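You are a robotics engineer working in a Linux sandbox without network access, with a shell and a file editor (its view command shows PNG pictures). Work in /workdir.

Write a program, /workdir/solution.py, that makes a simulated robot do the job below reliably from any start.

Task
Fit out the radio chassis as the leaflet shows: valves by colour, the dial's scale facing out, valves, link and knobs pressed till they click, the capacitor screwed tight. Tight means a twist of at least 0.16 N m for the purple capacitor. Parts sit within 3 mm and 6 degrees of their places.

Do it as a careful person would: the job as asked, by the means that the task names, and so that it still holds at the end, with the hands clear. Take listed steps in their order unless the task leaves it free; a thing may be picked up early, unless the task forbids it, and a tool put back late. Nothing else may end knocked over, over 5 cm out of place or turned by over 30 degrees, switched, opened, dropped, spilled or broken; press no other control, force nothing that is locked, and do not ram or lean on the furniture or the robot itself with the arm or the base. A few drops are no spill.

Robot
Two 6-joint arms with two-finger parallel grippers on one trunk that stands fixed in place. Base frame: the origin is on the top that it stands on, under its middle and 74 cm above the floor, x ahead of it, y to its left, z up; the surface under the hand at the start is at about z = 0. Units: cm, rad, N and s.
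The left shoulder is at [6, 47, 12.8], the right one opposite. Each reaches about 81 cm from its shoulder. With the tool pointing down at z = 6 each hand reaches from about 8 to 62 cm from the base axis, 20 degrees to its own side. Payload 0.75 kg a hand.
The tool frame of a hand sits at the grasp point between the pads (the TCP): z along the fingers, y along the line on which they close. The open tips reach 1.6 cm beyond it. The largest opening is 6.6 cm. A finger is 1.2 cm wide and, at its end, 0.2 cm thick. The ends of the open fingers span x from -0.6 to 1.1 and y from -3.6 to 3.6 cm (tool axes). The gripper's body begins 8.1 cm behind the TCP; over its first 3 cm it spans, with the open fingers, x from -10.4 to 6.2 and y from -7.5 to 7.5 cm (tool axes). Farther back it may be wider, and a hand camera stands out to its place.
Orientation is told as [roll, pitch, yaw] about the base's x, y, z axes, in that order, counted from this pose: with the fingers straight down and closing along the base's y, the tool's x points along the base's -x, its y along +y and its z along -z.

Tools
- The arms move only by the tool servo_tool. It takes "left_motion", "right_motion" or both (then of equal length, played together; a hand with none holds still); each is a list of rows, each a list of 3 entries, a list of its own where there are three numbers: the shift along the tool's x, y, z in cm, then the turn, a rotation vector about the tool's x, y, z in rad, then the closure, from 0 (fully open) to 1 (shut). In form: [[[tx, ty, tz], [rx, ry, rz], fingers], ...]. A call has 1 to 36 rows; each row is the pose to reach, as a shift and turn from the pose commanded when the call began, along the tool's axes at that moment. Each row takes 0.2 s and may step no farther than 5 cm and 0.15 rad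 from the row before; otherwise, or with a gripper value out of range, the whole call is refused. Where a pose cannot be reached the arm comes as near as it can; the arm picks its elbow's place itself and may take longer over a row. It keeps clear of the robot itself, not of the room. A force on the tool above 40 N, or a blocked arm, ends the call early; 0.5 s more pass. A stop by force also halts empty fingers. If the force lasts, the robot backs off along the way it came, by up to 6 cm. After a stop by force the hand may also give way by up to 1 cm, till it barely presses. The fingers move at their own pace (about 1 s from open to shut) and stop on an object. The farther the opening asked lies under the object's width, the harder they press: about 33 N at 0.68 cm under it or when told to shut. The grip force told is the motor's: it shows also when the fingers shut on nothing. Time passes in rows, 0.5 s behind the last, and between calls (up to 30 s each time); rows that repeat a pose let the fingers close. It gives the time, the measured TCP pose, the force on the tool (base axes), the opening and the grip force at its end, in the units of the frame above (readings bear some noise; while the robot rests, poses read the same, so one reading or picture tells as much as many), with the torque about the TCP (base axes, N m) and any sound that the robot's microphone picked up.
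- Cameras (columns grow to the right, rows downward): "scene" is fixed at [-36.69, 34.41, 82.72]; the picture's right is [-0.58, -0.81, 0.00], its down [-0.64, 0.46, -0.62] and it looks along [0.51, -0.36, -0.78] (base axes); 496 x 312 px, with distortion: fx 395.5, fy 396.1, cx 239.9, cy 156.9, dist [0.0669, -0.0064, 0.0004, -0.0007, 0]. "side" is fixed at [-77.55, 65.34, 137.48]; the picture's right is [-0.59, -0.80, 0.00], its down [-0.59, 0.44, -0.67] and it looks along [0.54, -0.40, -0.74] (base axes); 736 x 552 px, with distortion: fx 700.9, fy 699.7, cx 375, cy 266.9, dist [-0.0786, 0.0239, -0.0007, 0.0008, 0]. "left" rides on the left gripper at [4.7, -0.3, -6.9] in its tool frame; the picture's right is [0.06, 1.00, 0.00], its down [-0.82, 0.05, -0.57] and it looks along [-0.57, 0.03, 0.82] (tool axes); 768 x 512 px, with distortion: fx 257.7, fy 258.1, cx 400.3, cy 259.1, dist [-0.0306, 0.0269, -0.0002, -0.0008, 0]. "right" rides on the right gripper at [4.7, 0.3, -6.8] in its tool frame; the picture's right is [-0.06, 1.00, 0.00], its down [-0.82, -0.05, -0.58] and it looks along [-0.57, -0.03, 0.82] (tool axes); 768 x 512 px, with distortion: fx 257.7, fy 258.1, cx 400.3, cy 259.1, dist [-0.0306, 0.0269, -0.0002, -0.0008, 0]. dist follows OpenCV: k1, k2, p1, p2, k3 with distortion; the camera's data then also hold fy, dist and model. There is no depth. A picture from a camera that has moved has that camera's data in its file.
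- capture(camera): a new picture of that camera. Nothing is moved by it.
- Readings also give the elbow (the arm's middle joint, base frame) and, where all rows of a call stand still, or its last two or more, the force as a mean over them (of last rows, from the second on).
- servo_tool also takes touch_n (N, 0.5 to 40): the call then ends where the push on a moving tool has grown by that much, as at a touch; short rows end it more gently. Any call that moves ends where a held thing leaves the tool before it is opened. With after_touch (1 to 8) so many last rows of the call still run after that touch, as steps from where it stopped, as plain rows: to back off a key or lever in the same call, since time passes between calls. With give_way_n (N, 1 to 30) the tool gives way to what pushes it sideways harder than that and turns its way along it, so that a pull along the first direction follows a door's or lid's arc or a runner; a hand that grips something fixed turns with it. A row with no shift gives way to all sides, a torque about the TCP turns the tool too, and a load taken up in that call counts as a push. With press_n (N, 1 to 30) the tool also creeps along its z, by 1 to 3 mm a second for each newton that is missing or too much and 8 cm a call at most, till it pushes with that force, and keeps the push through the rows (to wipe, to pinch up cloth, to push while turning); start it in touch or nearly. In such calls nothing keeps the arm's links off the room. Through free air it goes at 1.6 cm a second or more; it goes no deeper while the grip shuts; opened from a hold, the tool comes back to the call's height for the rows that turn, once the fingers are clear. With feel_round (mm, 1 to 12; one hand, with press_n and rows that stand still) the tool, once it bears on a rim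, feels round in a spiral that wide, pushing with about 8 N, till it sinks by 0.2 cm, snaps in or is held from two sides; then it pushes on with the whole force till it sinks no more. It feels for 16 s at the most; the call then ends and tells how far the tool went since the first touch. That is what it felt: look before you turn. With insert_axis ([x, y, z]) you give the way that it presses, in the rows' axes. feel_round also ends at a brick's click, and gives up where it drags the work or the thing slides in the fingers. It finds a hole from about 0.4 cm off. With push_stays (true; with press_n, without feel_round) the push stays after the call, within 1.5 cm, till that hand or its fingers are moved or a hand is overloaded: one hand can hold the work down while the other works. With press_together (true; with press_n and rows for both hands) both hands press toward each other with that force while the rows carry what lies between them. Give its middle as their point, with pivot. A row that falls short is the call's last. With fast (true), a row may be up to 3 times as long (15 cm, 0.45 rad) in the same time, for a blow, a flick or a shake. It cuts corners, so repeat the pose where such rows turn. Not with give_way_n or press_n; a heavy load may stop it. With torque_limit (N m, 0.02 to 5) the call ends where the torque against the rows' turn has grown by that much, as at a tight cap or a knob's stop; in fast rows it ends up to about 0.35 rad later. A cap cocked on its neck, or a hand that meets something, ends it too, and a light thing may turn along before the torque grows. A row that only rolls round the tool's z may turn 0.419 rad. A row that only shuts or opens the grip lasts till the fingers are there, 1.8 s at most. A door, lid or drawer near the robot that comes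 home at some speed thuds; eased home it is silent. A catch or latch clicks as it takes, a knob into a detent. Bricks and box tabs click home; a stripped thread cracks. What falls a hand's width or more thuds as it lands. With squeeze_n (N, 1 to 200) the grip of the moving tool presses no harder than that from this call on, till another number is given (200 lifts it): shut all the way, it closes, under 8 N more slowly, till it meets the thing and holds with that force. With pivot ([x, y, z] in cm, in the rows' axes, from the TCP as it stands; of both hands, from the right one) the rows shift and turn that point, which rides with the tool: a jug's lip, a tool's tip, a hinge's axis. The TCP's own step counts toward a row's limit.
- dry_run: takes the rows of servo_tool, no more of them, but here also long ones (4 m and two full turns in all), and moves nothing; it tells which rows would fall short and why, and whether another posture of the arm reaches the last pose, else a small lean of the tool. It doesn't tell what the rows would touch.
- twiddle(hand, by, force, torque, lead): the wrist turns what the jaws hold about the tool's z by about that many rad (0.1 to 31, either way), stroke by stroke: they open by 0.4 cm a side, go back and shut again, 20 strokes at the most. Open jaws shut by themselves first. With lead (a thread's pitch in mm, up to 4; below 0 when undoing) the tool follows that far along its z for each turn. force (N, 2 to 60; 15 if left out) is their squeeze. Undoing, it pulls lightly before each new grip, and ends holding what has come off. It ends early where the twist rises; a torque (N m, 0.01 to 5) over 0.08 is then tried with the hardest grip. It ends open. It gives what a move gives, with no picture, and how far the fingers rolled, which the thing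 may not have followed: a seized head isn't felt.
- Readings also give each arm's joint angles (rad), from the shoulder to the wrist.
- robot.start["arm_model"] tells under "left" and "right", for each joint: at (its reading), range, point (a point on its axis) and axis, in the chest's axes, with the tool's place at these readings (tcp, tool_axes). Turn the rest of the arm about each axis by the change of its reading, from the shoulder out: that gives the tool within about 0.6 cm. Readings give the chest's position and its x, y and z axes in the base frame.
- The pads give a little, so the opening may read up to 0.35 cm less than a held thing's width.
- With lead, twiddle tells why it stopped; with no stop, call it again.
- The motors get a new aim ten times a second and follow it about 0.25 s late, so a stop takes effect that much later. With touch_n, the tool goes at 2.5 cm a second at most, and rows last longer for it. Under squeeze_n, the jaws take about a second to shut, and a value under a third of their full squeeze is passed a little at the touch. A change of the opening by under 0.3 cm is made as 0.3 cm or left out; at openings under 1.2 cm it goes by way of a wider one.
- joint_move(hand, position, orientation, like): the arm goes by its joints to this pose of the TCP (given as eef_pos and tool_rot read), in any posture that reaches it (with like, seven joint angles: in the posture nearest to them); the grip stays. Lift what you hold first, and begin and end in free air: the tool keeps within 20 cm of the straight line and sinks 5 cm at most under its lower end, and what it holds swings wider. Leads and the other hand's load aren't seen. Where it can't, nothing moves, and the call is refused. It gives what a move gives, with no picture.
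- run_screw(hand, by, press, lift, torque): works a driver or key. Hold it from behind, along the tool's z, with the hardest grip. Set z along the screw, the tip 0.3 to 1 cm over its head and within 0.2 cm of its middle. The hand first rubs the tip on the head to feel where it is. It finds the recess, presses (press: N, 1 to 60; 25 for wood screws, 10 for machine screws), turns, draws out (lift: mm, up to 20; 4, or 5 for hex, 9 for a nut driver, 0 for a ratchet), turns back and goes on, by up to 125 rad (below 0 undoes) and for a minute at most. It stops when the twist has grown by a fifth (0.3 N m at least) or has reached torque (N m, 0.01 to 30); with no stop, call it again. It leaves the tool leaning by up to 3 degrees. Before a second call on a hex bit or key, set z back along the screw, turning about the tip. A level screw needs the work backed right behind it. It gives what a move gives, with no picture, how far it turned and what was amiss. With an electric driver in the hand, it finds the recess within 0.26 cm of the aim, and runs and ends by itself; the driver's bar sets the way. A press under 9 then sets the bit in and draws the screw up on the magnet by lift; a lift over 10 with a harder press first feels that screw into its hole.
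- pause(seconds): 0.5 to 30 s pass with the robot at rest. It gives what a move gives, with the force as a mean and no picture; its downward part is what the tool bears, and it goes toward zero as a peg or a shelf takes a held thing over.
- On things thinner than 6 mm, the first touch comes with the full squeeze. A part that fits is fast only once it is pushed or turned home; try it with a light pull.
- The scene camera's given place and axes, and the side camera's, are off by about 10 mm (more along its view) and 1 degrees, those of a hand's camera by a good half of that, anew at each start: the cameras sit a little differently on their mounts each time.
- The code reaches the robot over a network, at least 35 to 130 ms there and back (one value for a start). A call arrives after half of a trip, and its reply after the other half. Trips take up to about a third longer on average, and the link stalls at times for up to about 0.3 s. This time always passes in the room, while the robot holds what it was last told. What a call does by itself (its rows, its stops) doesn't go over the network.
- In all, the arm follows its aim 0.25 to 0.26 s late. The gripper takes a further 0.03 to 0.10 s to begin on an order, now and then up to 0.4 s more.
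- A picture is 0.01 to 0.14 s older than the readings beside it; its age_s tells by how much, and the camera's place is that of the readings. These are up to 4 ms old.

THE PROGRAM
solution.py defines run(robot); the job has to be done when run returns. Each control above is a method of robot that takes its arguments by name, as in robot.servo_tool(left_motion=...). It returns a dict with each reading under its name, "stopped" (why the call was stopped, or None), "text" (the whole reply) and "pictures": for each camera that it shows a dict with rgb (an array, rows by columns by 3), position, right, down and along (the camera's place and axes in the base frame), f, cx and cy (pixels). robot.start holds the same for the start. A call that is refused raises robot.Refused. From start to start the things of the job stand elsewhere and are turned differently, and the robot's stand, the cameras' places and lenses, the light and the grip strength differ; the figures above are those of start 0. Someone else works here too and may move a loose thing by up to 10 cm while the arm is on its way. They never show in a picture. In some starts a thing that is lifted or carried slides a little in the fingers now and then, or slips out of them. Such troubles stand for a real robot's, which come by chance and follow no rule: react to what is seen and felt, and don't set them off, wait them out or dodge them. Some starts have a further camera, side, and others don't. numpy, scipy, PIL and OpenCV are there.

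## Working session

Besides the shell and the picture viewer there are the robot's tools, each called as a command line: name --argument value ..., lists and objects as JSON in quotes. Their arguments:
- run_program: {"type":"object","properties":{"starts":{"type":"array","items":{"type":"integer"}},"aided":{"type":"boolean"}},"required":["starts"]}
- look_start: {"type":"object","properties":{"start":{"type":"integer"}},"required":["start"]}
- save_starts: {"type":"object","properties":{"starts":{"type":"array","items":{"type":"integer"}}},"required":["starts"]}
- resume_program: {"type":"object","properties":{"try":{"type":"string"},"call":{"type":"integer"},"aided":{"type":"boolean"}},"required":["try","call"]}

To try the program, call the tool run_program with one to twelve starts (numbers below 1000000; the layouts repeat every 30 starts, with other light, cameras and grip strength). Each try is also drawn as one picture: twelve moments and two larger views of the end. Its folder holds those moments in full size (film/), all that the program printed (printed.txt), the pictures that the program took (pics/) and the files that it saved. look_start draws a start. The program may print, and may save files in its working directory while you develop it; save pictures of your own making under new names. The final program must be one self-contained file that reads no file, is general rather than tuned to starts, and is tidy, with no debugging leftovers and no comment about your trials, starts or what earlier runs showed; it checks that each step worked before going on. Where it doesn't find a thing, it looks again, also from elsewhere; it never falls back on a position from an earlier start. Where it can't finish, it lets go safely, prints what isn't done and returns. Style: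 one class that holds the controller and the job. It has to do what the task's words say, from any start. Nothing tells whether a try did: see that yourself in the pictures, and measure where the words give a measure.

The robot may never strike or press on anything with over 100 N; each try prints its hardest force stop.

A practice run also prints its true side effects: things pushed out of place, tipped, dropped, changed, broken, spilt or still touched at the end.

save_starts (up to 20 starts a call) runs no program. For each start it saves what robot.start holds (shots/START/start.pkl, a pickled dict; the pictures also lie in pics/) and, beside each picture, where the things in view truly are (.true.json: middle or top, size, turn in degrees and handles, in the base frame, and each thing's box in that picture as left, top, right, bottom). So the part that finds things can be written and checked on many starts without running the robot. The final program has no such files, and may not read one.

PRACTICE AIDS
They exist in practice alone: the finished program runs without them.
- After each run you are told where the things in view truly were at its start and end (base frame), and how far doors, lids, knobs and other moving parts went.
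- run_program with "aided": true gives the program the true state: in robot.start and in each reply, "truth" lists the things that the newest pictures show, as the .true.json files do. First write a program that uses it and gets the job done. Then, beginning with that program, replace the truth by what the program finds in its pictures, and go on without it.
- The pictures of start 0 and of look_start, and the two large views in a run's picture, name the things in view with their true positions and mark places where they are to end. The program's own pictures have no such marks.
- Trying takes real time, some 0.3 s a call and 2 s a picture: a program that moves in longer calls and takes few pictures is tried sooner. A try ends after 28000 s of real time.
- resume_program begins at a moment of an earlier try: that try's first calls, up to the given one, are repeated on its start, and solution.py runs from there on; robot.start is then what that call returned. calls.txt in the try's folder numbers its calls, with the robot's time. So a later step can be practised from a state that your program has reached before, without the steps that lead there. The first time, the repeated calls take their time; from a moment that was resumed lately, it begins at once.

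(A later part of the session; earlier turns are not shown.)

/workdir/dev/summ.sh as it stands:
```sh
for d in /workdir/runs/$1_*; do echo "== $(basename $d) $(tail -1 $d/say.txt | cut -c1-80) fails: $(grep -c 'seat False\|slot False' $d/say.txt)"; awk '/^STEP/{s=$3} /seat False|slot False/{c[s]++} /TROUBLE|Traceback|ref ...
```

run_program --starts '[113,127,130,133,139,143,146,149,153,157,160,164]' --aided true

```text
start 113: the program ran to its end; ended at 959 s after 718 calls; force stops 0; side effects: none; picture: runs/028_start113/film.png
truly, at the start (base frame, cm): copper valve shield middle [3.0, 30.9, 3.3], turned -107.0 degrees; square coil can middle [27.8, -11.3, 2.9], turned -82.0 degrees; square coil can middle [29.8, -20.3, 2.9], turned -112.0 degrees; tuning dial plate middle [20.4, -17.5, 3.4], turned -84.0 degrees; red radio valve middle [19.3, 41.4, 4.8], turned -103.0 degrees; yellow radio valve middle [26.7, 46.0, 5.4], turned -103.0 degrees; green radio valve middle [20.7, 47.4, 4.5], turned -103.0 degrees; blue radio valve middle [24.0, 33.9, 5.2], turned -103.0 degrees; white radio valve middle [25.3, 40.0, 5.8], turned -103.0 degrees; voltage link middle [17.9, 35.3, 2.5], turned -103.0 degrees; purple capacitor middle [15.6, -30.3, 3.0], turned -81.0 degrees; radio knob middle [11.4, -10.4, 1.0], turned -108.0 degrees; radio knob middle [2.1, -19.2, 1.0], turned -73.0 degrees; radio knob middle [21.7, -32.2, 1.0], turned -118.0 degrees; valve block middle [22.3, 40.7, 1.0], turned -103.0 degrees; radio leaflet middle [47.1, 9.5, 13.3], turned -96.0 degrees
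truly, at the end (base frame, cm): copper valve shield middle [19.4, 10.0, 7.7], turned -122.0 degrees; square coil can middle [25.7, 16.7, 7.1], turned -90.0 degrees; square coil can middle [25.7, 23.1, 7.1], turned -90.0 degrees; tuning dial plate middle [12.3, 18.0, 7.0], turned -90.0 degrees; red radio valve middle [19.4, 22.4, 8.4], turned -177.0 degrees; yellow radio valve middle [19.4, 16.2, 9.1], turned -13.0 degrees; green radio valve middle [19.4, 10.0, 8.1], turned 152.0 degrees; blue radio valve middle [19.4, 3.8, 8.8], turned -133.0 degrees; white radio valve middle [19.4, -2.4, 9.4], turned -73.0 degrees; voltage link middle [25.8, 4.6, 6.1], turned -178.0 degrees; purple capacitor middle [25.8, 10.4, 7.4], turned -51.0 degrees; radio knob middle [12.8, 1.8, 5.7], turned -137.0 degrees; radio knob middle [12.8, -3.4, 5.7], turned -132.0 degrees; radio knob middle [12.8, 7.0, 5.7], turned -103.0 degrees; valve block middle [22.3, 40.7, 1.0], turned -103.0 degrees; dial block middle [20.4, -17.5, 1.0], turned -84.0 degrees
The chassis is fitted out.

start 127: the program ran to its end; ended at 905 s after 655 calls; force stops 0; side effects: none; picture: runs/028_start127/film.png
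truly, at the start (base frame, cm): copper valve shield middle [11.1, 20.7, 3.3], turned -104.0 degrees; square coil can middle [33.0, -14.4, 2.9], turned -88.0 degrees; square coil can middle [26.2, -33.2, 2.9], turned -122.0 degrees; tuning dial plate middle [17.7, -28.3, 3.4], turned -99.0 degrees; red radio valve middle [18.2, 30.8, 4.8], turned -87.0 degrees; yellow radio valve middle [24.1, 37.3, 5.4], turned -87.0 degrees; green radio valve middle [17.9, 36.9, 4.5], turned -87.0 degrees; blue radio valve middle [24.7, 24.9, 5.2], turned -87.0 degrees; white radio valve middle [24.4, 31.1, 5.8], turned -87.0 degrees; voltage link middle [18.5, 24.6, 2.5], turned -87.0 degrees; purple capacitor middle [36.8, -28.2, 3.0], turned -86.0 degrees; radio knob middle [-1.0, -14.9, 1.0], turned -61.0 degrees; radio knob middle [5.2, -20.4, 1.0], turned -117.0 degrees; radio knob middle [9.7, -32.7, 1.0], turned -104.0 degrees; radio leaflet middle [46.7, 6.5, 13.3], turned -88.0 degrees; radio chassis middle [19.0, 0.0, 4.6], turned -90.0 degrees
truly, at the end (base frame, cm): copper valve shield middle [19.4, 0.0, 7.7], turned -149.0 degrees; square coil can middle [25.8, 6.6, 7.1], turned 0.0 degrees; square coil can middle [25.8, 13.0, 7.1], turned -90.0 degrees; tuning dial plate middle [12.4, 8.0, 7.0], turned -90.0 degrees; red radio valve middle [19.4, 12.4, 8.5], turned -162.0 degrees; yellow radio valve middle [19.4, 6.2, 9.0], turned -87.0 degrees; green radio valve middle [19.4, 0.0, 8.1], turned -102.0 degrees; blue radio valve middle [19.4, -6.2, 8.8], turned -117.0 degrees; white radio valve middle [19.4, -12.4, 9.4], turned -102.0 degrees; voltage link middle [25.8, -5.4, 6.1], turned 153.0 degrees; purple capacitor middle [25.8, 0.4, 7.4], turned -56.0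 degrees; radio knob middle [12.8, -13.4, 5.7], turned -121.0 degrees; radio knob middle [12.8, -3.0, 5.7], turned -147.0 degrees; radio knob middle [12.8, -8.2, 5.7], turned 46.0 degrees; valve block middle [21.3, 30.9, 1.0], turned -87.0 degrees; dial block middle [17.7, -28.3, 1.0], turned -99.0 degrees
The chassis is fitted out.

start 130: the program ran to its end; ended at 844 s after 602 calls; force stops 0; side effects: none; picture: runs/028_start130/film.png
truly, at the start (base frame, cm): copper valve shield middle [5.0, 15.4, 3.3], turned -109.0 degrees; square coil can middle [26.9, -25.2, 2.9], turned -100.0 degrees; square coil can middle [37.5, -30.8, 2.9], turned -59.0 degrees; tuning dial plate middle [16.7, -26.4, 3.4], turned -84.0 degrees; red radio valve middle [24.2, 31.6, 4.8], turned -86.0 degrees; yellow radio valve middle [29.9, 38.3, 5.4], turned -86.0 degrees; green radio valve middle [23.7, 37.8, 4.5], turned -86.0 degrees; blue radio valve middle [30.8, 25.9, 5.2], turned -86.0 degrees; white radio valve middle [30.4, 32.1, 5.8], turned -86.0 degrees; voltage link middle [24.7, 25.4, 2.5], turned -86.0 degrees; purple capacitor middle [36.1, -36.6, 3.0], turned -90.0 degrees; radio knob middle [-0.2, -19.7, 1.0], turned -111.0 degrees; radio knob middle [5.5, -30.4, 1.0], turned -63.0 degrees; radio knob middle [-1.2, -28.9, 1.0], turned -110.0 degrees; radio chassis middle [19.0, 0.0, 4.6], turned -90.0 degrees; radio leaflet middle [49.4, -2.9, 13.3], turned -91.0 degrees
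truly, at the end (base frame, cm): copper valve shield middle [19.4, 0.0, 7.7], turned -138.0 degrees; square coil can middle [25.8, 13.0, 7.1], turned -90.0 degrees; square coil can middle [25.8, 6.5, 7.1], turned 90.0 degrees; tuning dial plate middle [12.3, 7.9, 7.0], turned -90.0 degrees; red radio valve middle [19.4, 12.4, 8.5], turned -162.0 degrees; yellow radio valve middle [19.4, 6.2, 9.0], turned -14.0 degrees; green radio valve middle [19.4, 0.0, 8.1], turned -117.0 degrees; blue radio valve middle [19.4, -6.2, 8.8], turned -117.0 degrees; white radio valve middle [19.4, -12.4, 9.4], turned -121.0 degrees; voltage link middle [25.8, -5.4, 6.1], turned 155.0 degrees; purple capacitor middle [25.8, 0.4, 7.4], turned -45.0 degrees; radio knob middle [12.8, -13.4, 5.7], turned 39.0 degrees; radio knob middle [12.8, -3.0, 5.7], turned -96.0 degrees; radio knob middle [12.8, -8.2, 5.7], turned 11.0 degrees; valve block middle [27.3, 31.9, 1.0], turned -86.0 degrees; dial block middle [16.6, -26.4, 1.0], turned -84.0 degrees
The chassis is fitted out.

start 133: the program ran to its end; ended at 859 s after 634 calls; force stops 0; side effects: none; picture: runs/028_start133/film.png
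truly, at the start (base frame, cm): copper valve shield middle [11.7, 28.0, 3.3], turned -126.0 degrees; square coil can middle [27.2, -24.0, 2.9], turned -86.0 degrees; square coil can middle [29.2, -32.2, 2.9], turned -113.0 degrees; tuning dial plate middle [19.2, -25.4, 3.4], turned -80.0 degrees; red radio valve middle [20.3, 28.6, 4.8], turned -93.0 degrees; yellow radio valve middle [26.8, 34.5, 5.4], turned -93.0 degrees; green radio valve middle [20.6, 34.8, 4.5], turned -93.0 degrees; blue radio valve middle [26.2, 22.1, 5.2], turned -93.0 degrees; white radio valve middle [26.5, 28.3, 5.8], turned -93.0 degrees; voltage link middle [20.0, 22.4, 2.5], turned -93.0 degrees; purple capacitor middle [38.9, -39.1, 3.0], turned -85.0 degrees; radio knob middle [1.6, -16.0, 1.0], turned -74.0 degrees; radio knob middle [8.1, -27.2, 1.0], turned -115.0 degrees; radio knob middle [14.5, -36.9, 1.0], turned -106.0 degrees; radio chassis middle [19.0, 0.0, 4.6], turned -90.0 degrees; radio leaflet middle [47.0, -6.8, 13.3], turned -77.0 degrees
truly, at the end (base frame, cm): copper valve shield middle [19.4, -0.1, 7.7], turned -171.0 degrees; square coil can middle [25.8, 6.5, 7.1], turned 0.0 degrees; square coil can middle [25.8, 13.0, 7.1], turned -90.0 degrees; tuning dial plate middle [12.4, 8.0, 7.0], turned -90.0 degrees; red radio valve middle [19.4, 12.4, 8.4], turned -168.0 degrees; yellow radio valve middle [19.4, 6.2, 9.0], turned -167.0 degrees; green radio valve middle [19.4, 0.0, 8.2], turned -123.0 degrees; blue radio valve middle [19.4, -6.2, 8.8], turned -120.0 degrees; white radio valve middle [19.4, -12.4, 9.4], turned -108.0 degrees; voltage link middle [25.8, -5.5, 6.1], turned 147.0 degrees; purple capacitor middle [25.8, 0.3, 7.4], turned -26.0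 degrees; radio knob middle [12.8, -13.4, 5.7], turned -134.0 degrees; radio knob middle [12.8, -3.0, 5.7], turned -144.0 degrees; radio knob middle [12.8, -8.2, 5.7], turned 74.0 degrees; valve block middle [23.4, 28.4, 1.0], turned -93.0 degrees; dial block middle [19.2, -25.4, 1.0], turned -80.0 degrees
The chassis is fitted out.

start 139: the program ran to its end; ended at 898 s after 618 calls; force stops 0; side effects: none; picture: runs/028_start139/film.png
truly, at the start (base frame, cm): copper valve shield middle [2.7, 21.7, 3.3], turned -57.0 degrees; square coil can middle [27.9, -22.6, 2.9], turned -84.0 degrees; square coil can middle [30.1, -29.5, 2.9], turned -101.0 degrees; tuning dial plate middle [19.1, -30.1, 3.4], turned -109.0 degrees; red radio valve middle [23.7, 29.7, 4.8], turned -86.0 degrees; yellow radio valve middle [29.5, 36.3, 5.4], turned -86.0 degrees; green radio valve middle [23.3, 35.9, 4.5], turned -86.0 degrees; blue radio valve middle [30.3, 23.9, 5.2], turned -86.0 degrees; white radio valve middle [29.9, 30.1, 5.8], turned -86.0 degrees; voltage link middle [24.1, 23.5, 2.5], turned -86.0 degrees; purple capacitor middle [20.1, -42.8, 3.0], turned -77.0 degrees; radio knob middle [2.0, -20.7, 1.0], turned -97.0 degrees; radio knob middle [1.3, -31.3, 1.0], turned -91.0 degrees; radio knob middle [11.0, -34.3, 1.0], turned -59.0 degrees; radio leaflet middle [45.8, -8.7, 13.3], turned -94.0 degrees; valve block middle [26.8, 29.9, 1.0], turned -86.0 degrees
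truly, at the end (base frame, cm): copper valve shield middle [19.4, 0.0, 7.7], turned -73.0 degrees; square coil can middle [25.8, 13.0, 7.1], turned 0.0 degrees; square coil can middle [25.8, 6.6, 7.1], turned 89.0 degrees; tuning dial plate middle [12.4, 8.1, 7.0], turned -90.0 degrees; red radio valve middle [19.4, 12.4, 8.4], turned -161.0 degrees; yellow radio valve middle [19.4, 6.2, 9.0], turned -11.0 degrees; green radio valve middle [19.4, 0.0, 8.2], turned -116.0 degrees; blue radio valve middle [19.4, -6.2, 8.8], turned -117.0 degrees; white radio valve middle [19.4, -12.4, 9.4], turned -115.0 degrees; voltage link middle [25.8, -5.4, 6.1], turned 154.0 degrees; purple capacitor middle [25.8, 0.4, 7.4], turned -32.0 degrees; radio knob middle [12.8, -3.0, 5.7], turned -127.0 degrees; radio knob middle [12.8, -8.2, 5.7], turned 30.0 degrees; radio knob middle [12.8, -13.4, 5.7], turned 106.0 degrees; dial block middle [19.1, -30.1, 1.0], turned -109.0 degrees; valve block middle [26.8, 29.9, 1.0], turned -86.0 degrees
The chassis is fitted out.

start 143: the program ran to its end; ended at 970 s after 756 calls; force stops 0; side effects: none; picture: runs/028_start143/film.png
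truly, at the start (base frame, cm): copper valve shield middle [3.0, 30.9, 3.3], turned -107.0 degrees; square coil can middle [27.8, -11.3, 2.9], turned -82.0 degrees; square coil can middle [29.8, -20.3, 2.9], turned -112.0 degrees; tuning dial plate middle [20.4, -17.5, 3.4], turned -84.0 degrees; red radio valve middle [19.3, 41.4, 4.8], turned -103.0 degrees; yellow radio valve middle [26.7, 46.0, 5.4], turned -103.0 degrees; green radio valve middle [20.7, 47.4, 4.5], turned -103.0 degrees; blue radio valve middle [24.0, 33.9, 5.2], turned -103.0 degrees; white radio valve middle [25.3, 40.0, 5.8], turned -103.0 degrees; voltage link middle [17.9, 35.3, 2.5], turned -103.0 degrees; purple capacitor middle [15.6, -30.3, 3.0], turned -81.0 degrees; radio knob middle [11.4, -10.4, 1.0], turned -108.0 degrees; radio knob middle [2.1, -19.2, 1.0], turned -73.0 degrees; radio knob middle [21.7, -32.2, 1.0], turned -118.0 degrees; valve block middle [22.3, 40.7, 1.0], turned -103.0 degrees; radio leaflet middle [47.1, 9.5, 13.3], turned -96.0 degrees
truly, at the end (base frame, cm): copper valve shield middle [19.3, 10.0, 7.7], turned -121.0 degrees; square coil can middle [25.8, 16.6, 7.1], turned -90.0 degrees; square coil can middle [25.7, 23.0, 7.1], turned -90.0 degrees; tuning dial plate middle [12.3, 18.0, 7.0], turned -90.0 degrees; red radio valve middle [19.4, 22.4, 8.4], turned -177.0 degrees; yellow radio valve middle [19.4, 16.2, 9.1], turned -14.0 degrees; green radio valve middle [19.4, 10.0, 8.2], turned 152.0 degrees; blue radio valve middle [19.4, 3.8, 8.8], turned -148.0 degrees; white radio valve middle [19.4, -2.4, 9.4], turned -73.0 degrees; voltage link middle [25.8, 4.6, 6.1], turned -178.0 degrees; purple capacitor middle [25.8, 10.4, 7.4], turned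 -51.0 degrees; radio knob middle [12.8, -3.4, 5.7], turned -155.0 degrees; radio knob middle [12.8, 1.8, 5.7], turned -133.0 degrees; radio knob middle [12.8, 7.0, 5.7], turned -103.0 degrees; valve block middle [22.3, 40.7, 1.0], turned -103.0 degrees; dial block middle [20.3, -17.6, 1.0], turned -83.0 degrees
The chassis is fitted out.

start 146: the program ran to its end; ended at 853 s after 632 calls; force stops 0; side effects: none; picture: runs/028_start146/film.png
truly, at the start (base frame, cm): copper valve shield middle [4.7, 22.4, 3.3], turned -69.0 degrees; square coil can middle [23.4, -19.7, 2.9], turned -102.0 degrees; square coil can middle [14.5, -20.7, 2.9], turned -115.0 degrees; tuning dial plate middle [18.4, -32.5, 3.4], turned -63.0 degrees; red radio valve middle [22.8, 31.3, 4.8], turned -84.0 degrees; yellow radio valve middle [28.3, 38.2, 5.4], turned -84.0 degrees; green radio valve middle [22.1, 37.5, 4.5], turned -84.0 degrees; blue radio valve middle [29.6, 25.8, 5.2], turned -84.0 degrees; white radio valve middle [29.0, 32.0, 5.8], turned -84.0 degrees; voltage link middle [23.4, 25.2, 2.5], turned -84.0 degrees; purple capacitor middle [32.7, -39.8, 3.0], turned -101.0 degrees; radio knob middle [6.7, -23.9, 1.0], turned -65.0 degrees; radio knob middle [8.0, -29.9, 1.0], turned -55.0 degrees; radio knob middle [-0.7, -25.6, 1.0], turned -115.0 degrees; radio leaflet middle [46.2, -11.0, 13.3], turned -102.0 degrees; radio chassis middle [19.0, 0.0, 4.6], turned -90.0 degrees
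truly, at the end (base frame, cm): copper valve shield middle [19.4, 0.0, 7.7], turned -100.0 degrees; square coil can middle [25.8, 6.6, 7.1], turned -90.0 degrees; square coil can middle [25.9, 13.0, 7.1], turned -90.0 degrees; tuning dial plate middle [12.3, 7.9, 7.0], turned -90.0 degrees; red radio valve middle [19.4, 12.4, 8.4], turned -159.0 degrees; yellow radio valve middle [19.4, 6.2, 9.1], turned -174.0 degrees; green radio valve middle [19.4, 0.0, 8.2], turned -130.0 degrees; blue radio valve middle [19.4, -6.1, 8.9], turned -118.0 degrees; white radio valve middle [19.4, -12.4, 9.4], turned -114.0 degrees; voltage link middle [25.8, -5.4, 6.1], turned 157.0 degrees; purple capacitor middle [25.8, 0.4, 7.4], turned -40.0 degrees; radio knob middle [12.8, -3.0, 5.7], turned -95.0 degrees; radio knob middle [12.8, -8.2, 5.7], turned 95.0 degrees; radio knob middle [12.8, -13.4, 5.7], turned 170.0 degrees; dial block middle [18.4, -32.5, 1.0], turned -63.0 degrees; valve block middle [25.9, 31.7, 1.0], turned -84.0 degrees
The chassis is fitted out.

start 149: the program ran to its end; ended at 972 s after 749 calls; force stops 0; side effects: none; picture: runs/028_start149/film.png
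truly, at the start (base frame, cm): copper valve shield middle [0.6, 30.9, 3.3], turned -123.0 degrees; square coil can middle [24.9, -20.8, 2.9], turned -72.0 degrees; square coil can middle [35.1, -27.4, 2.9], turned -72.0 degrees; tuning dial plate middle [17.4, -23.6, 3.4], turned -105.0 degrees; red radio valve middle [18.5, 34.7, 4.8], turned -96.0 degrees; yellow radio valve middle [25.3, 40.2, 5.4], turned -96.0 degrees; green radio valve middle [19.2, 40.9, 4.5], turned -96.0 degrees; blue radio valve middle [24.0, 27.9, 5.2], turned -96.0 degrees; white radio valve middle [24.7, 34.1, 5.8], turned -96.0 degrees; voltage link middle [17.8, 28.5, 2.5], turned -96.0 degrees; purple capacitor middle [16.4, -38.5, 3.0], turned -110.0 degrees; radio knob middle [2.0, -18.1, 1.0], turned -96.0 degrees; radio knob middle [3.4, -23.2, 1.0], turned -66.0 degrees; radio knob middle [9.9, -19.8, 1.0], turned -62.0 degrees; radio loudspeaker middle [53.0, 53.0, 3.4], turned -75.0 degrees; valve block middle [21.6, 34.4, 1.0], turned -96.0 degrees
truly, at the end (base frame, cm): copper valve shield middle [19.4, 5.0, 7.7], turned -137.0 degrees; square coil can middle [25.8, 18.0, 7.1], turned 0.0 degrees; square coil can middle [25.8, 11.6, 7.1], turned 0.0 degrees; tuning dial plate middle [12.3, 12.9, 7.0], turned -90.0 degrees; red radio valve middle [19.4, 17.4, 8.5], turned -156.0 degrees; yellow radio valve middle [19.4, 11.2, 9.0], turned -171.0 degrees; green radio valve middle [19.4, 5.0, 8.2], turned -171.0 degrees; blue radio valve middle [19.4, -1.2, 8.9], turned -110.0 degrees; white radio valve middle [19.4, -7.4, 9.4], turned -96.0 degrees; voltage link middle [25.8, -0.4, 6.1], turned 128.0 degrees; purple capacitor middle [25.8, 5.4, 7.4], turned -155.0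 degrees; radio knob middle [12.8, -3.2, 5.7], turned 69.0 degrees; radio knob middle [12.8, 2.0, 5.7], turned -92.0 degrees; radio knob middle [12.8, -8.4, 5.7], turned 103.0 degrees; valve block middle [21.6, 34.4, 1.0], turned -96.0 degrees; dial block middle [17.4, -23.6, 1.0], turned -105.0 degrees
The chassis is fitted out.

start 153: the program ran to its end; ended at 972 s after 664 calls; force stops 0; side effects: none; picture: runs/028_start153/film.png
truly, at the start (base frame, cm): copper valve shield middle [4.9, 31.6, 3.3], turned -80.0 degrees; square coil can middle [27.4, -10.4, 2.9], turned -67.0 degrees; square coil can middle [26.1, -18.3, 2.9], turned -101.0 degrees; tuning dial plate middle [16.1, -22.6, 3.4], turned -103.0 degrees; red radio valve middle [25.0, 44.7, 4.8], turned -111.0 degrees; yellow radio valve middle [33.0, 48.3, 5.4], turned -111.0 degrees; green radio valve middle [27.2, 50.5, 4.5], turned -111.0 degrees; blue radio valve middle [28.5, 36.7, 5.2], turned -111.0 degrees; white radio valve middle [30.7, 42.5, 5.8], turned -111.0 degrees; voltage link middle [22.7, 39.0, 2.5], turned -111.0 degrees; purple capacitor middle [37.4, -26.7, 3.0], turned -61.0 degrees; radio knob middle [7.6, -14.4, 1.0], turned -102.0 degrees; radio knob middle [15.9, -11.1, 1.0], turned -80.0 degrees; radio knob middle [8.8, -27.7, 1.0], turned -104.0 degrees; valve block middle [27.8, 43.6, 1.0], turned -111.0 degrees; dial block middle [16.1, -22.6, 1.0], turned -103.0 degrees
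truly, at the end (base frame, cm): copper valve shield middle [19.3, 10.0, 7.7], turned -109.0 degrees; square coil can middle [25.7, 16.7, 7.1], turned -90.0 degrees; square coil can middle [25.8, 23.0, 7.1], turned 0.0 degrees; tuning dial plate middle [12.3, 17.9, 7.0], turned -90.0 degrees; red radio valve middle [19.4, 22.4, 8.5], turned 159.0 degrees; yellow radio valve middle [19.4, 16.2, 9.1], turned -172.0 degrees; green radio valve middle [19.4, 10.0, 8.1], turned 104.0 degrees; blue radio valve middle [19.4, 3.8, 8.8], turned -172.0 degrees; white radio valve middle [19.4, -2.4, 9.5], turned -66.0 degrees; voltage link middle [25.8, 4.6, 6.1], turned -54.0 degrees; purple capacitor middle [25.8, 10.4, 7.4], turned 32.0 degrees; radio knob middle [12.8, 7.0, 5.7], turned -132.0 degrees; radio knob middle [12.8, 1.8, 5.7], turned -140.0 degrees; radio knob middle [12.8, -3.4, 5.7], turned 154.0 degrees; valve block middle [27.8, 43.6, 1.0], turned -111.0 degrees; dial block middle [16.2, -22.6, 1.0], turned -104.0 degrees
The chassis is fitted out.

start 157: the program ran to its end; ended at 898 s after 627 calls; force stops 0; side effects: none; picture: runs/028_start157/film.png
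truly, at the start (base frame, cm): copper valve shield middle [11.1, 20.7, 3.3], turned -104.0 degrees; square coil can middle [33.0, -14.4, 2.9], turned -88.0 degrees; square coil can middle [26.2, -33.2, 2.9], turned -122.0 degrees; tuning dial plate middle [17.8, -28.3, 3.4], turned -99.0 degrees; red radio valve middle [18.2, 30.8, 4.8], turned -87.0 degrees; yellow radio valve middle [24.1, 37.3, 5.4], turned -87.0 degrees; green radio valve middle [17.9, 37.0, 4.5], turned -87.0 degrees; blue radio valve middle [24.7, 24.9, 5.2], turned -87.0 degrees; white radio valve middle [24.4, 31.1, 5.8], turned -87.0 degrees; voltage link middle [18.5, 24.6, 2.5], turned -87.0 degrees; purple capacitor middle [36.8, -28.2, 3.0], turned -86.0 degrees; radio knob middle [-1.0, -14.9, 1.0], turned -61.0 degrees; radio knob middle [5.2, -20.4, 1.0], turned -117.0 degrees; radio knob middle [9.7, -32.7, 1.0], turned -104.0 degrees; radio chassis middle [19.0, 0.0, 4.6], turned -90.0 degrees; radio leaflet middle [46.7, 6.6, 13.3], turned -88.0 degrees
truly, at the end (base frame, cm): copper valve shield middle [19.4, 0.1, 7.7], turned -148.0 degrees; square coil can middle [25.8, 6.6, 7.1], turned 0.0 degrees; square coil can middle [25.8, 13.0, 7.1], turned -91.0 degrees; tuning dial plate middle [12.4, 7.9, 7.0], turned -90.0 degrees; red radio valve middle [19.4, 12.4, 8.5], turned -162.0 degrees; yellow radio valve middle [19.4, 6.2, 9.1], turned -12.0 degrees; green radio valve middle [19.4, 0.0, 8.1], turned -102.0 degrees; blue radio valve middle [19.4, -6.1, 8.9], turned -117.0 degrees; white radio valve middle [19.4, -12.4, 9.4], turned -102.0 degrees; voltage link middle [25.8, -5.4, 6.1], turned 153.0 degrees; purple capacitor middle [25.8, 0.4, 7.4], turned -56.0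 degrees; radio knob middle [12.8, -13.4, 5.7], turned -121.0 degrees; radio knob middle [12.8, -3.0, 5.7], turned -147.0 degrees; radio knob middle [12.8, -8.2, 5.7], turned 46.0 degrees; valve block middle [21.3, 30.9, 1.0], turned -87.0 degrees; dial block middle [17.8, -28.3, 1.0], turned -99.0 degrees
The chassis is fitted out.

start 160: the program ran to its end; ended at 808 s after 508 calls; force stops 0; side effects: none; picture: runs/028_start160/film.png
truly, at the start (base frame, cm): copper valve shield middle [5.0, 15.4, 3.3], turned -109.0 degrees; square coil can middle [26.9, -25.2, 2.9], turned -100.0 degrees; square coil can middle [37.6, -30.8, 2.9], turned -59.0 degrees; tuning dial plate middle [16.7, -26.4, 3.4], turned -83.0 degrees; red radio valve middle [24.2, 31.6, 4.8], turned -86.0 degrees; yellow radio valve middle [29.9, 38.3, 5.4], turned -86.0 degrees; green radio valve middle [23.7, 37.8, 4.5], turned -86.0 degrees; blue radio valve middle [30.8, 25.9, 5.2], turned -86.0 degrees; white radio valve middle [30.4, 32.1, 5.8], turned -86.0 degrees; voltage link middle [24.6, 25.5, 2.5], turned -86.0 degrees; purple capacitor middle [36.2, -36.6, 3.0], turned -90.0 degrees; radio knob middle [-0.2, -19.7, 1.0], turned -111.0 degrees; radio knob middle [5.5, -30.4, 1.0], turned -63.0 degrees; radio knob middle [-1.2, -28.9, 1.0], turned -110.0 degrees; radio chassis middle [19.0, 0.0, 4.6], turned -90.0 degrees; valve block middle [27.3, 31.9, 1.0], turned -86.0 degrees
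truly, at the end (base frame, cm): copper valve shield middle [5.0, 15.4, 3.3], turned -109.0 degrees; square coil can middle [25.8, 13.0, 7.1], turned -90.0 degrees; square coil can middle [25.8, 6.6, 7.1], turned 90.0 degrees; tuning dial plate middle [16.7, -26.4, 3.4], turned -83.0 degrees; red radio valve middle [24.2, 31.6, 4.8], turned -86.0 degrees; yellow radio valve middle [14.7, 11.6, 5.8], turned -2.0 degrees; green radio valve middle [23.7, 37.8, 4.5], turned -86.0 degrees; blue radio valve middle [30.8, 25.9, 5.2], turned -86.0 degrees; white radio valve middle [30.4, 32.1, 5.8], turned -86.0 degrees; voltage link middle [25.8, -5.4, 6.1], turned 156.0 degrees; purple capacitor middle [25.8, 0.4, 7.4], turned -44.0 degrees; radio knob middle [-0.2, -19.7, 1.0], turned -111.0 degrees; radio knob middle [5.5, -30.4, 1.0], turned -63.0 degrees; radio knob middle [-1.2, -28.9, 1.0], turned -110.0 degrees; valve block middle [27.3, 31.9, 1.0], turned -86.0 degrees; dial block middle [16.7, -26.4, 1.0], turned -83.0 degrees
Stopped: no yellow is in sight. Not fitted: yellow, green, red, white, blue, shield, dial, knob, knob, knob.

start 164: the program ran to its end; ended at 908 s after 637 calls; force stops 0; side effects: none; picture: runs/028_start164/film.png
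truly, at the start (base frame, cm): copper valve shield middle [11.0, 22.4, 3.3], turned -75.0 degrees; square coil can middle [25.3, -20.3, 2.9], turned -110.0 degrees; square coil can middle [26.8, -27.9, 2.9], turned -99.0 degrees; tuning dial plate middle [17.5, -30.9, 3.4], turned -82.0 degrees; red radio valve middle [22.4, 29.3, 4.8], turned -80.0 degrees; yellow radio valve middle [27.5, 36.4, 5.4], turned -80.0 degrees; green radio valve middle [21.4, 35.4, 4.5], turned -80.0 degrees; blue radio valve middle [29.6, 24.2, 5.2], turned -80.0 degrees; white radio valve middle [28.6, 30.3, 5.8], turned -80.0 degrees; voltage link middle [23.5, 23.2, 2.5], turned -80.0 degrees; purple capacitor middle [38.6, -35.7, 3.0], turned -78.0 degrees; radio knob middle [7.6, -21.3, 1.0], turned -55.0 degrees; radio knob middle [2.0, -19.5, 1.0], turned -128.0 degrees; radio knob middle [2.9, -31.8, 1.0], turned -88.0 degrees; radio chassis middle [19.0, 0.0, 4.6], turned -90.0 degrees; radio leaflet middle [46.5, 0.8, 13.3], turned -83.0 degrees
truly, at the end (base frame, cm): copper valve shield middle [19.4, 0.0, 7.7], turned -120.0 degrees; square coil can middle [25.8, 13.0, 7.1], turned -89.0 degrees; square coil can middle [25.8, 6.5, 7.1], turned -90.0 degrees; tuning dial plate middle [12.3, 7.9, 7.0], turned -90.0 degrees; red radio valve middle [19.4, 12.4, 8.4], turned -156.0 degrees; yellow radio valve middle [19.4, 6.2, 9.0], turned -167.0 degrees; green radio valve middle [19.4, 0.0, 8.2], turned -119.0 degrees; blue radio valve middle [19.4, -6.2, 8.9], turned -110.0 degrees; white radio valve middle [19.4, -12.4, 9.4], turned -111.0 degrees; voltage link middle [25.8, -5.4, 6.1], turned 143.0 degrees; purple capacitor middle [25.8, 0.4, 7.4], turned -30.0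 degrees; radio knob middle [12.8, -13.4, 5.7], turned 126.0 degrees; radio knob middle [12.8, -3.0, 5.7], turned -174.0 degrees; radio knob middle [12.8, -8.2, 5.7], turned 47.0 degrees; dial block middle [17.6, -30.9, 1.0], turned -81.0 degrees; valve block middle [25.5, 29.8, 1.0], turned -80.0 degrees
The chassis is fitted out.
```

```bash
cd /workdir; cp /tmp/solution_026.py solution.py; bash dev/summ.sh 028
```

```text
== 028_start113 END t 959.1 calls 718 cpu 72.257873625 fitted 14 fails: 3
   can:1   knob:2
== 028_start127 END t 904.9 calls 655 cpu 70.455964233 fitted 14 fails: 0

== 028_start130 END t 843.5 calls 602 cpu 68.664413694 fitted 14 fails: 0

== 028_start133 END t 859.2 calls 634 cpu 73.261532725 fitted 14 fails: 1
   knob:1
== 028_start139 END t 898.3 calls 618 cpu 68.43110897 fitted 14 fails: 0

== 028_start143 END t 969.9 calls 756 cpu 73.773245028 fitted 14 fails: 3
   dial:1   link:1   knob:1
== 028_start146 END t 853.4 calls 632 cpu 68.307048759 fitted 14 fails: 0

== 028_start149 END t 972.0 calls 749 cpu 76.950109347 fitted 14 fails: 1
   knob:1
== 028_start153 END t 971.6 calls 664 cpu 72.883734334 fitted 14 fails: 2
   green: TROUBLE 340 Trouble('stopped in row 6 (left hand): the held thing left the tool; the comma
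   knob:2
== 028_start157 END t 897.6 calls 627 cpu 70.543686407 fitted 14 fails: 0

== 028_start160 END t 808.4 calls 508 cpu 64.241666447 fitted 4 fails: 3
   yellow: TROUBLE 327 Trouble('the yellow has slipped out') gap 0.0 off pick [-10.25 -32.34   6.18] 
   yellow:3
== 028_start164 END t 908.0 calls 637 cpu 68.952523718 fitted 14 fails: 0
   white:    refer False shift [-0.  0.  0.] rot [0. 0. 0.]
```

```bash
cd /workdir; awk '/STEP 4/{f=1} f' runs/028_start160/say.txt | cut -c1-210 | head -50; echo; awk '/STEP 5/{f=1} /STEP 6/{f=0} f' runs/028_start153/say.txt | cut -c1-210 | head -30
```

```text
STEP 4 yellow call 262
PLAN yellow left lean 0.28 yaw -120/-60 cost 1.3 from [10.67 38.09  0.9 ] call 264 t 435 cpu 0.7/52
   look 267 1.2 0.46 shift [0.41 0.47 0.05] true-est [-0.18 -0.26 -0.05] tilt 0
   look 269 1.2 0.43 shift [-0.02  0.01 -0.03] true-est [-0.16 -0.27 -0.02] tilt 0
   look 271 0.45 0.49 shift [-0.07 -0.11 -0.11] true-est [-0.08 -0.16  0.09] tilt 0
   held 275 free 0.38 shift [ 0.06 -0.05  0.04] lean [-0.1 -0.3  0. ] true-est [-0.02 -0.23  0.05] tilt 1 gap 2.81
   refer True shift [-0.08  0.03 -0.04] rot [-0.18  0.24 -0.  ]
   held 277 over 0.48 shift [-0.05  0.12  0.19] lean [ 0.2  0.6 -0.1] true-est [ 0.02 -0.03  0.04] tilt 1 gap 2.74
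   refer True shift [-0.03  0.03 -0.01] rot [-0.13 -0.1   0.01]
   held 282 over -0.02 shift [0. 0. 0.] lean [ 0.2  0.6 -0.1] true-est [-1.05  1.88 -0.95] tilt 8 gap 2.27
   refer True shift [ 0.01 -0.01 -0.01] rot [-0.01 -0.02  0.  ]
   held 285 over -0.00 shift [0. 0. 0.] lean [ 0.2  0.6 -0.1] true-est [-1.05  1.89 -0.9 ] tilt 7 gap 2.27
      sink False to 5.05 off [ 0.21 -0.33] z 6.32
   seat False [ 0.21 -0.33  1.82] force [1.0, -0.6, 12.2]
   refer True shift [-0.02 -0.03  0.01] rot [0.15 0.04 0.04]
   held 291 over -0.01 shift [0. 0. 0.] lean [ 0.2  0.6 -0.1] true-est [-1.11  2.05 -0.8 ] tilt 5 gap 2.23
   refer True shift [0.05 0.02 0.02] rot [-0.06  0.08  0.06]
   held 295 over -0.01 shift [0. 0. 0.] lean [ 0.2  0.6 -0.1] true-est [-1.12  2.01 -0.87] tilt 5 gap 2.23
      sink True to 5.05 off [ 0.01 -0.11] z 5.15
      press 8 [ 0.04 -0.13  0.65] [1.6, -5.0, 13.4]
      press 13 [ 0.02 -0.08  0.64] [0.8, -2.1, 18.0]
      press 17 [-0.02 -0.01  0.63] [0.5, -1.0, 23.4]
      press 21 [-0.02 -0.    0.63] [1.0, -0.2, 28.2]
      press 25 [-0.02  0.01  0.62] [0.2, -1.1, 30.6]
      press 29 [-0.03 -0.    0.62] [1.4, -0.8, 36.6]
      press 4 [-0.05  0.02  0.62] [0.4, -1.6, 10.8]
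   seat False [-0.05  0.02  0.62] force [0.4, -1.6, 10.8]
   refer True shift [ 0.01 -0.01 -0.01] rot [ 0.02 -0.03 -0.08]
   held 306 over -0.01 shift [0. 0. 0.] lean [ 0.2  0.6 -0.1] true-est [-1.15  2.   -0.8 ] tilt 6 gap 2.2
   refer True shift [-0.03 -0.01 -0.01] rot [0.12 0.08 0.05]
   held 311 over -0.01 shift [0. 0. 0.] lean [ 0.2  0.6 -0.1] true-est [-1.12  2.01 -0.86] tilt 6 gap 2.2
   refer True shift [-0.01 -0.01  0.02] rot [-0.07 -0.01 -0.  ]
   held 316 over -0.00 shift [0. 0. 0.] lean [ 0.2  0.6 -0.1] true-est [-1.12  2.   -0.83] tilt 6 gap 2.18
      sink True to 5.05 off [-0.09  0.  ] z 5.13
      press 8 [-0.04 -0.12  0.64] [1.4, -2.6, 14.4]
      press 13 [-0.04 -0.11  0.64] [1.2, -1.7, 19.5]
      press 17 [-0.04 -0.09  0.64] [0.6, -2.2, 23.1]
      press 21 [-0.04 -0.07  0.63] [0.3, -0.5, 27.7]
   STOP 324 stopped in row 2 (left hand): the held thing left the tool; the commanded pose is now the measured one
      press 25 [-0.65  1.61 -2.1 ] [0.4, -0.5, 2.0]
      press 4 [-0.12  0.12 -1.96] [0.8, -0.4, 3.2]
   seat False [-0.12  0.12 -1.96] force [0.8, -0.4, 3.2]
   refer True shift [-0.   -0.    0.01] rot [-0.02 -0.02 -0.06]
TROUBLE 327 Trouble('the yellow has slipped out') gap 0.0 off pick [-10.25 -32.34   6.18] joints [ 1.26  0.11  1.83 -0.06  0.92  0.28] lead [-0.08 -0.41  0.06  0.35  0.02 -0.3 ] force [0.4, -0.1, -3.8]
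LOOK yellow 0 Trouble('the yellow has slipped out')
STOCK missing ['yellow'] ['leaflet', 'dial block', 'valve block'] cpu 0.1
STOCK missing ['yellow'] ['leaflet', 'dial block', 'valve block'] cpu 0.1
LOOK yellow 1 Trouble('no yellow is in sight')
STOCK missing ['yellow'] ['leaflet', 'dial block', 'valve block'] cpu 0.1
STOCK missing ['yellow'] ['leaflet', 'dial block', 'valve block'] cpu 0.1

STEP 5 green call 326
PLAN green left lean -0.00 yaw 30/-90 cost 0.2 from [ 8.11 40.48  0.9 ] call 328 t 545 cpu 0.6/55
   look 331 1.2 0.41 shift [ 0.12 -0.02  0.1 ] true-est [-0.03  0.04 -0.1 ] tilt 0
   look 335 0.45 0.44 shift [ 0.02  0.02 -0.07] true-est [-0.05  0.02 -0.03] tilt 0
   held 339 free 0.44 shift [-0.01 -0.04 -0.  ] lean [0.2 0.3 0. ] true-est [-0.04  0.05 -0.06] tilt 0 gap 2.59
   STOP 340 stopped in row 6 (left hand): the held thing left the tool; the commanded pose is now the measured one
   HEARD 340 thud
TROUBLE 340 Trouble('stopped in row 6 (left hand): the held thing left the tool; the commanded pose is now the measured one') gap 0.0 off pick [-0.01 -1.42 15.04] joints [-0.11 -0.45  2.08  0.01  1.55  0.24] le
LOOK green 0 Trouble('stopped in row 6 (left hand): the held thing left the tool; the commanded pose is now the measured one')
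   found green [ 8.13 40.41  0.9 ] true-est [ 0.07 -0.01  0.  ] tilt 0
STOCK missing [] ['leaflet', 'dial block', 'valve block'] cpu 0.1
PLAN green left lean -0.00 yaw 60/-90 cost 0.2 from [ 8.13 40.41  0.9 ] call 352 t 578 cpu 0.6/57
   look 355 1.2 0.39 shift [ 0.2  -0.04 -0.06] true-est [-0.13  0.04  0.06] tilt 0
   look 358 0.45 0.42 shift [-0.04 -0.01  0.06] true-est [-0.1   0.04 -0.01] tilt 0
   held 362 free 0.45 shift [-0.    0.01  0.09] lean [-0.5  0.3 -0. ] true-est [-0.07  0.06 -0.03] tilt 1 gap 2.59
   refer True shift [-0.12 -0.11  0.08] rot [-0.4  -0.25  0.11]
   held 365 over 0.44 shift [ 0.13  0.1  -0.01] lean [-0.6  0.2  0. ] true-est [ 0.03  0.04 -0.09] tilt 1 gap 2.62
   refer True shift [ 0.02  0.02 -0.03] rot [-0.03 -0.04 -0.09]
   held 370 over 0.47 shift [-0.02 -0.02  0.03] lean [-0.6  0.1  0. ] true-est [ 0.06 -0.05  0.03] tilt 0 gap 2.62
      sink True to 5.05 off [-0.01  0.04] z 5.29
      press 8 [0.02 0.03 0.51] [1.5, -2.9, 8.9]
      press 13 [0.01 0.03 0.38] [0.7, -1.2, 15.4]
      press 17 [0.02 0.05 0.28] [0.8, -2.6, 21.0]
   HEARD 380 snap
      press 21 [ 0.01  0.05 -0.08] [0.9, -3.7, 24.2]
      press 4 [-0.    0.05 -0.08] [1.2, -1.9, 12.1]
   seat True [-0.    0.05 -0.08] force [1.2, -1.9, 12.1]
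   refer True shift [ 0.03 -0.02 -0.02] rot [-0.09 -0.01  0.04]
   HOME green True 0.44 [0. 0. 0.] true-est [-0.   0.  -0.1] tilt 0
```

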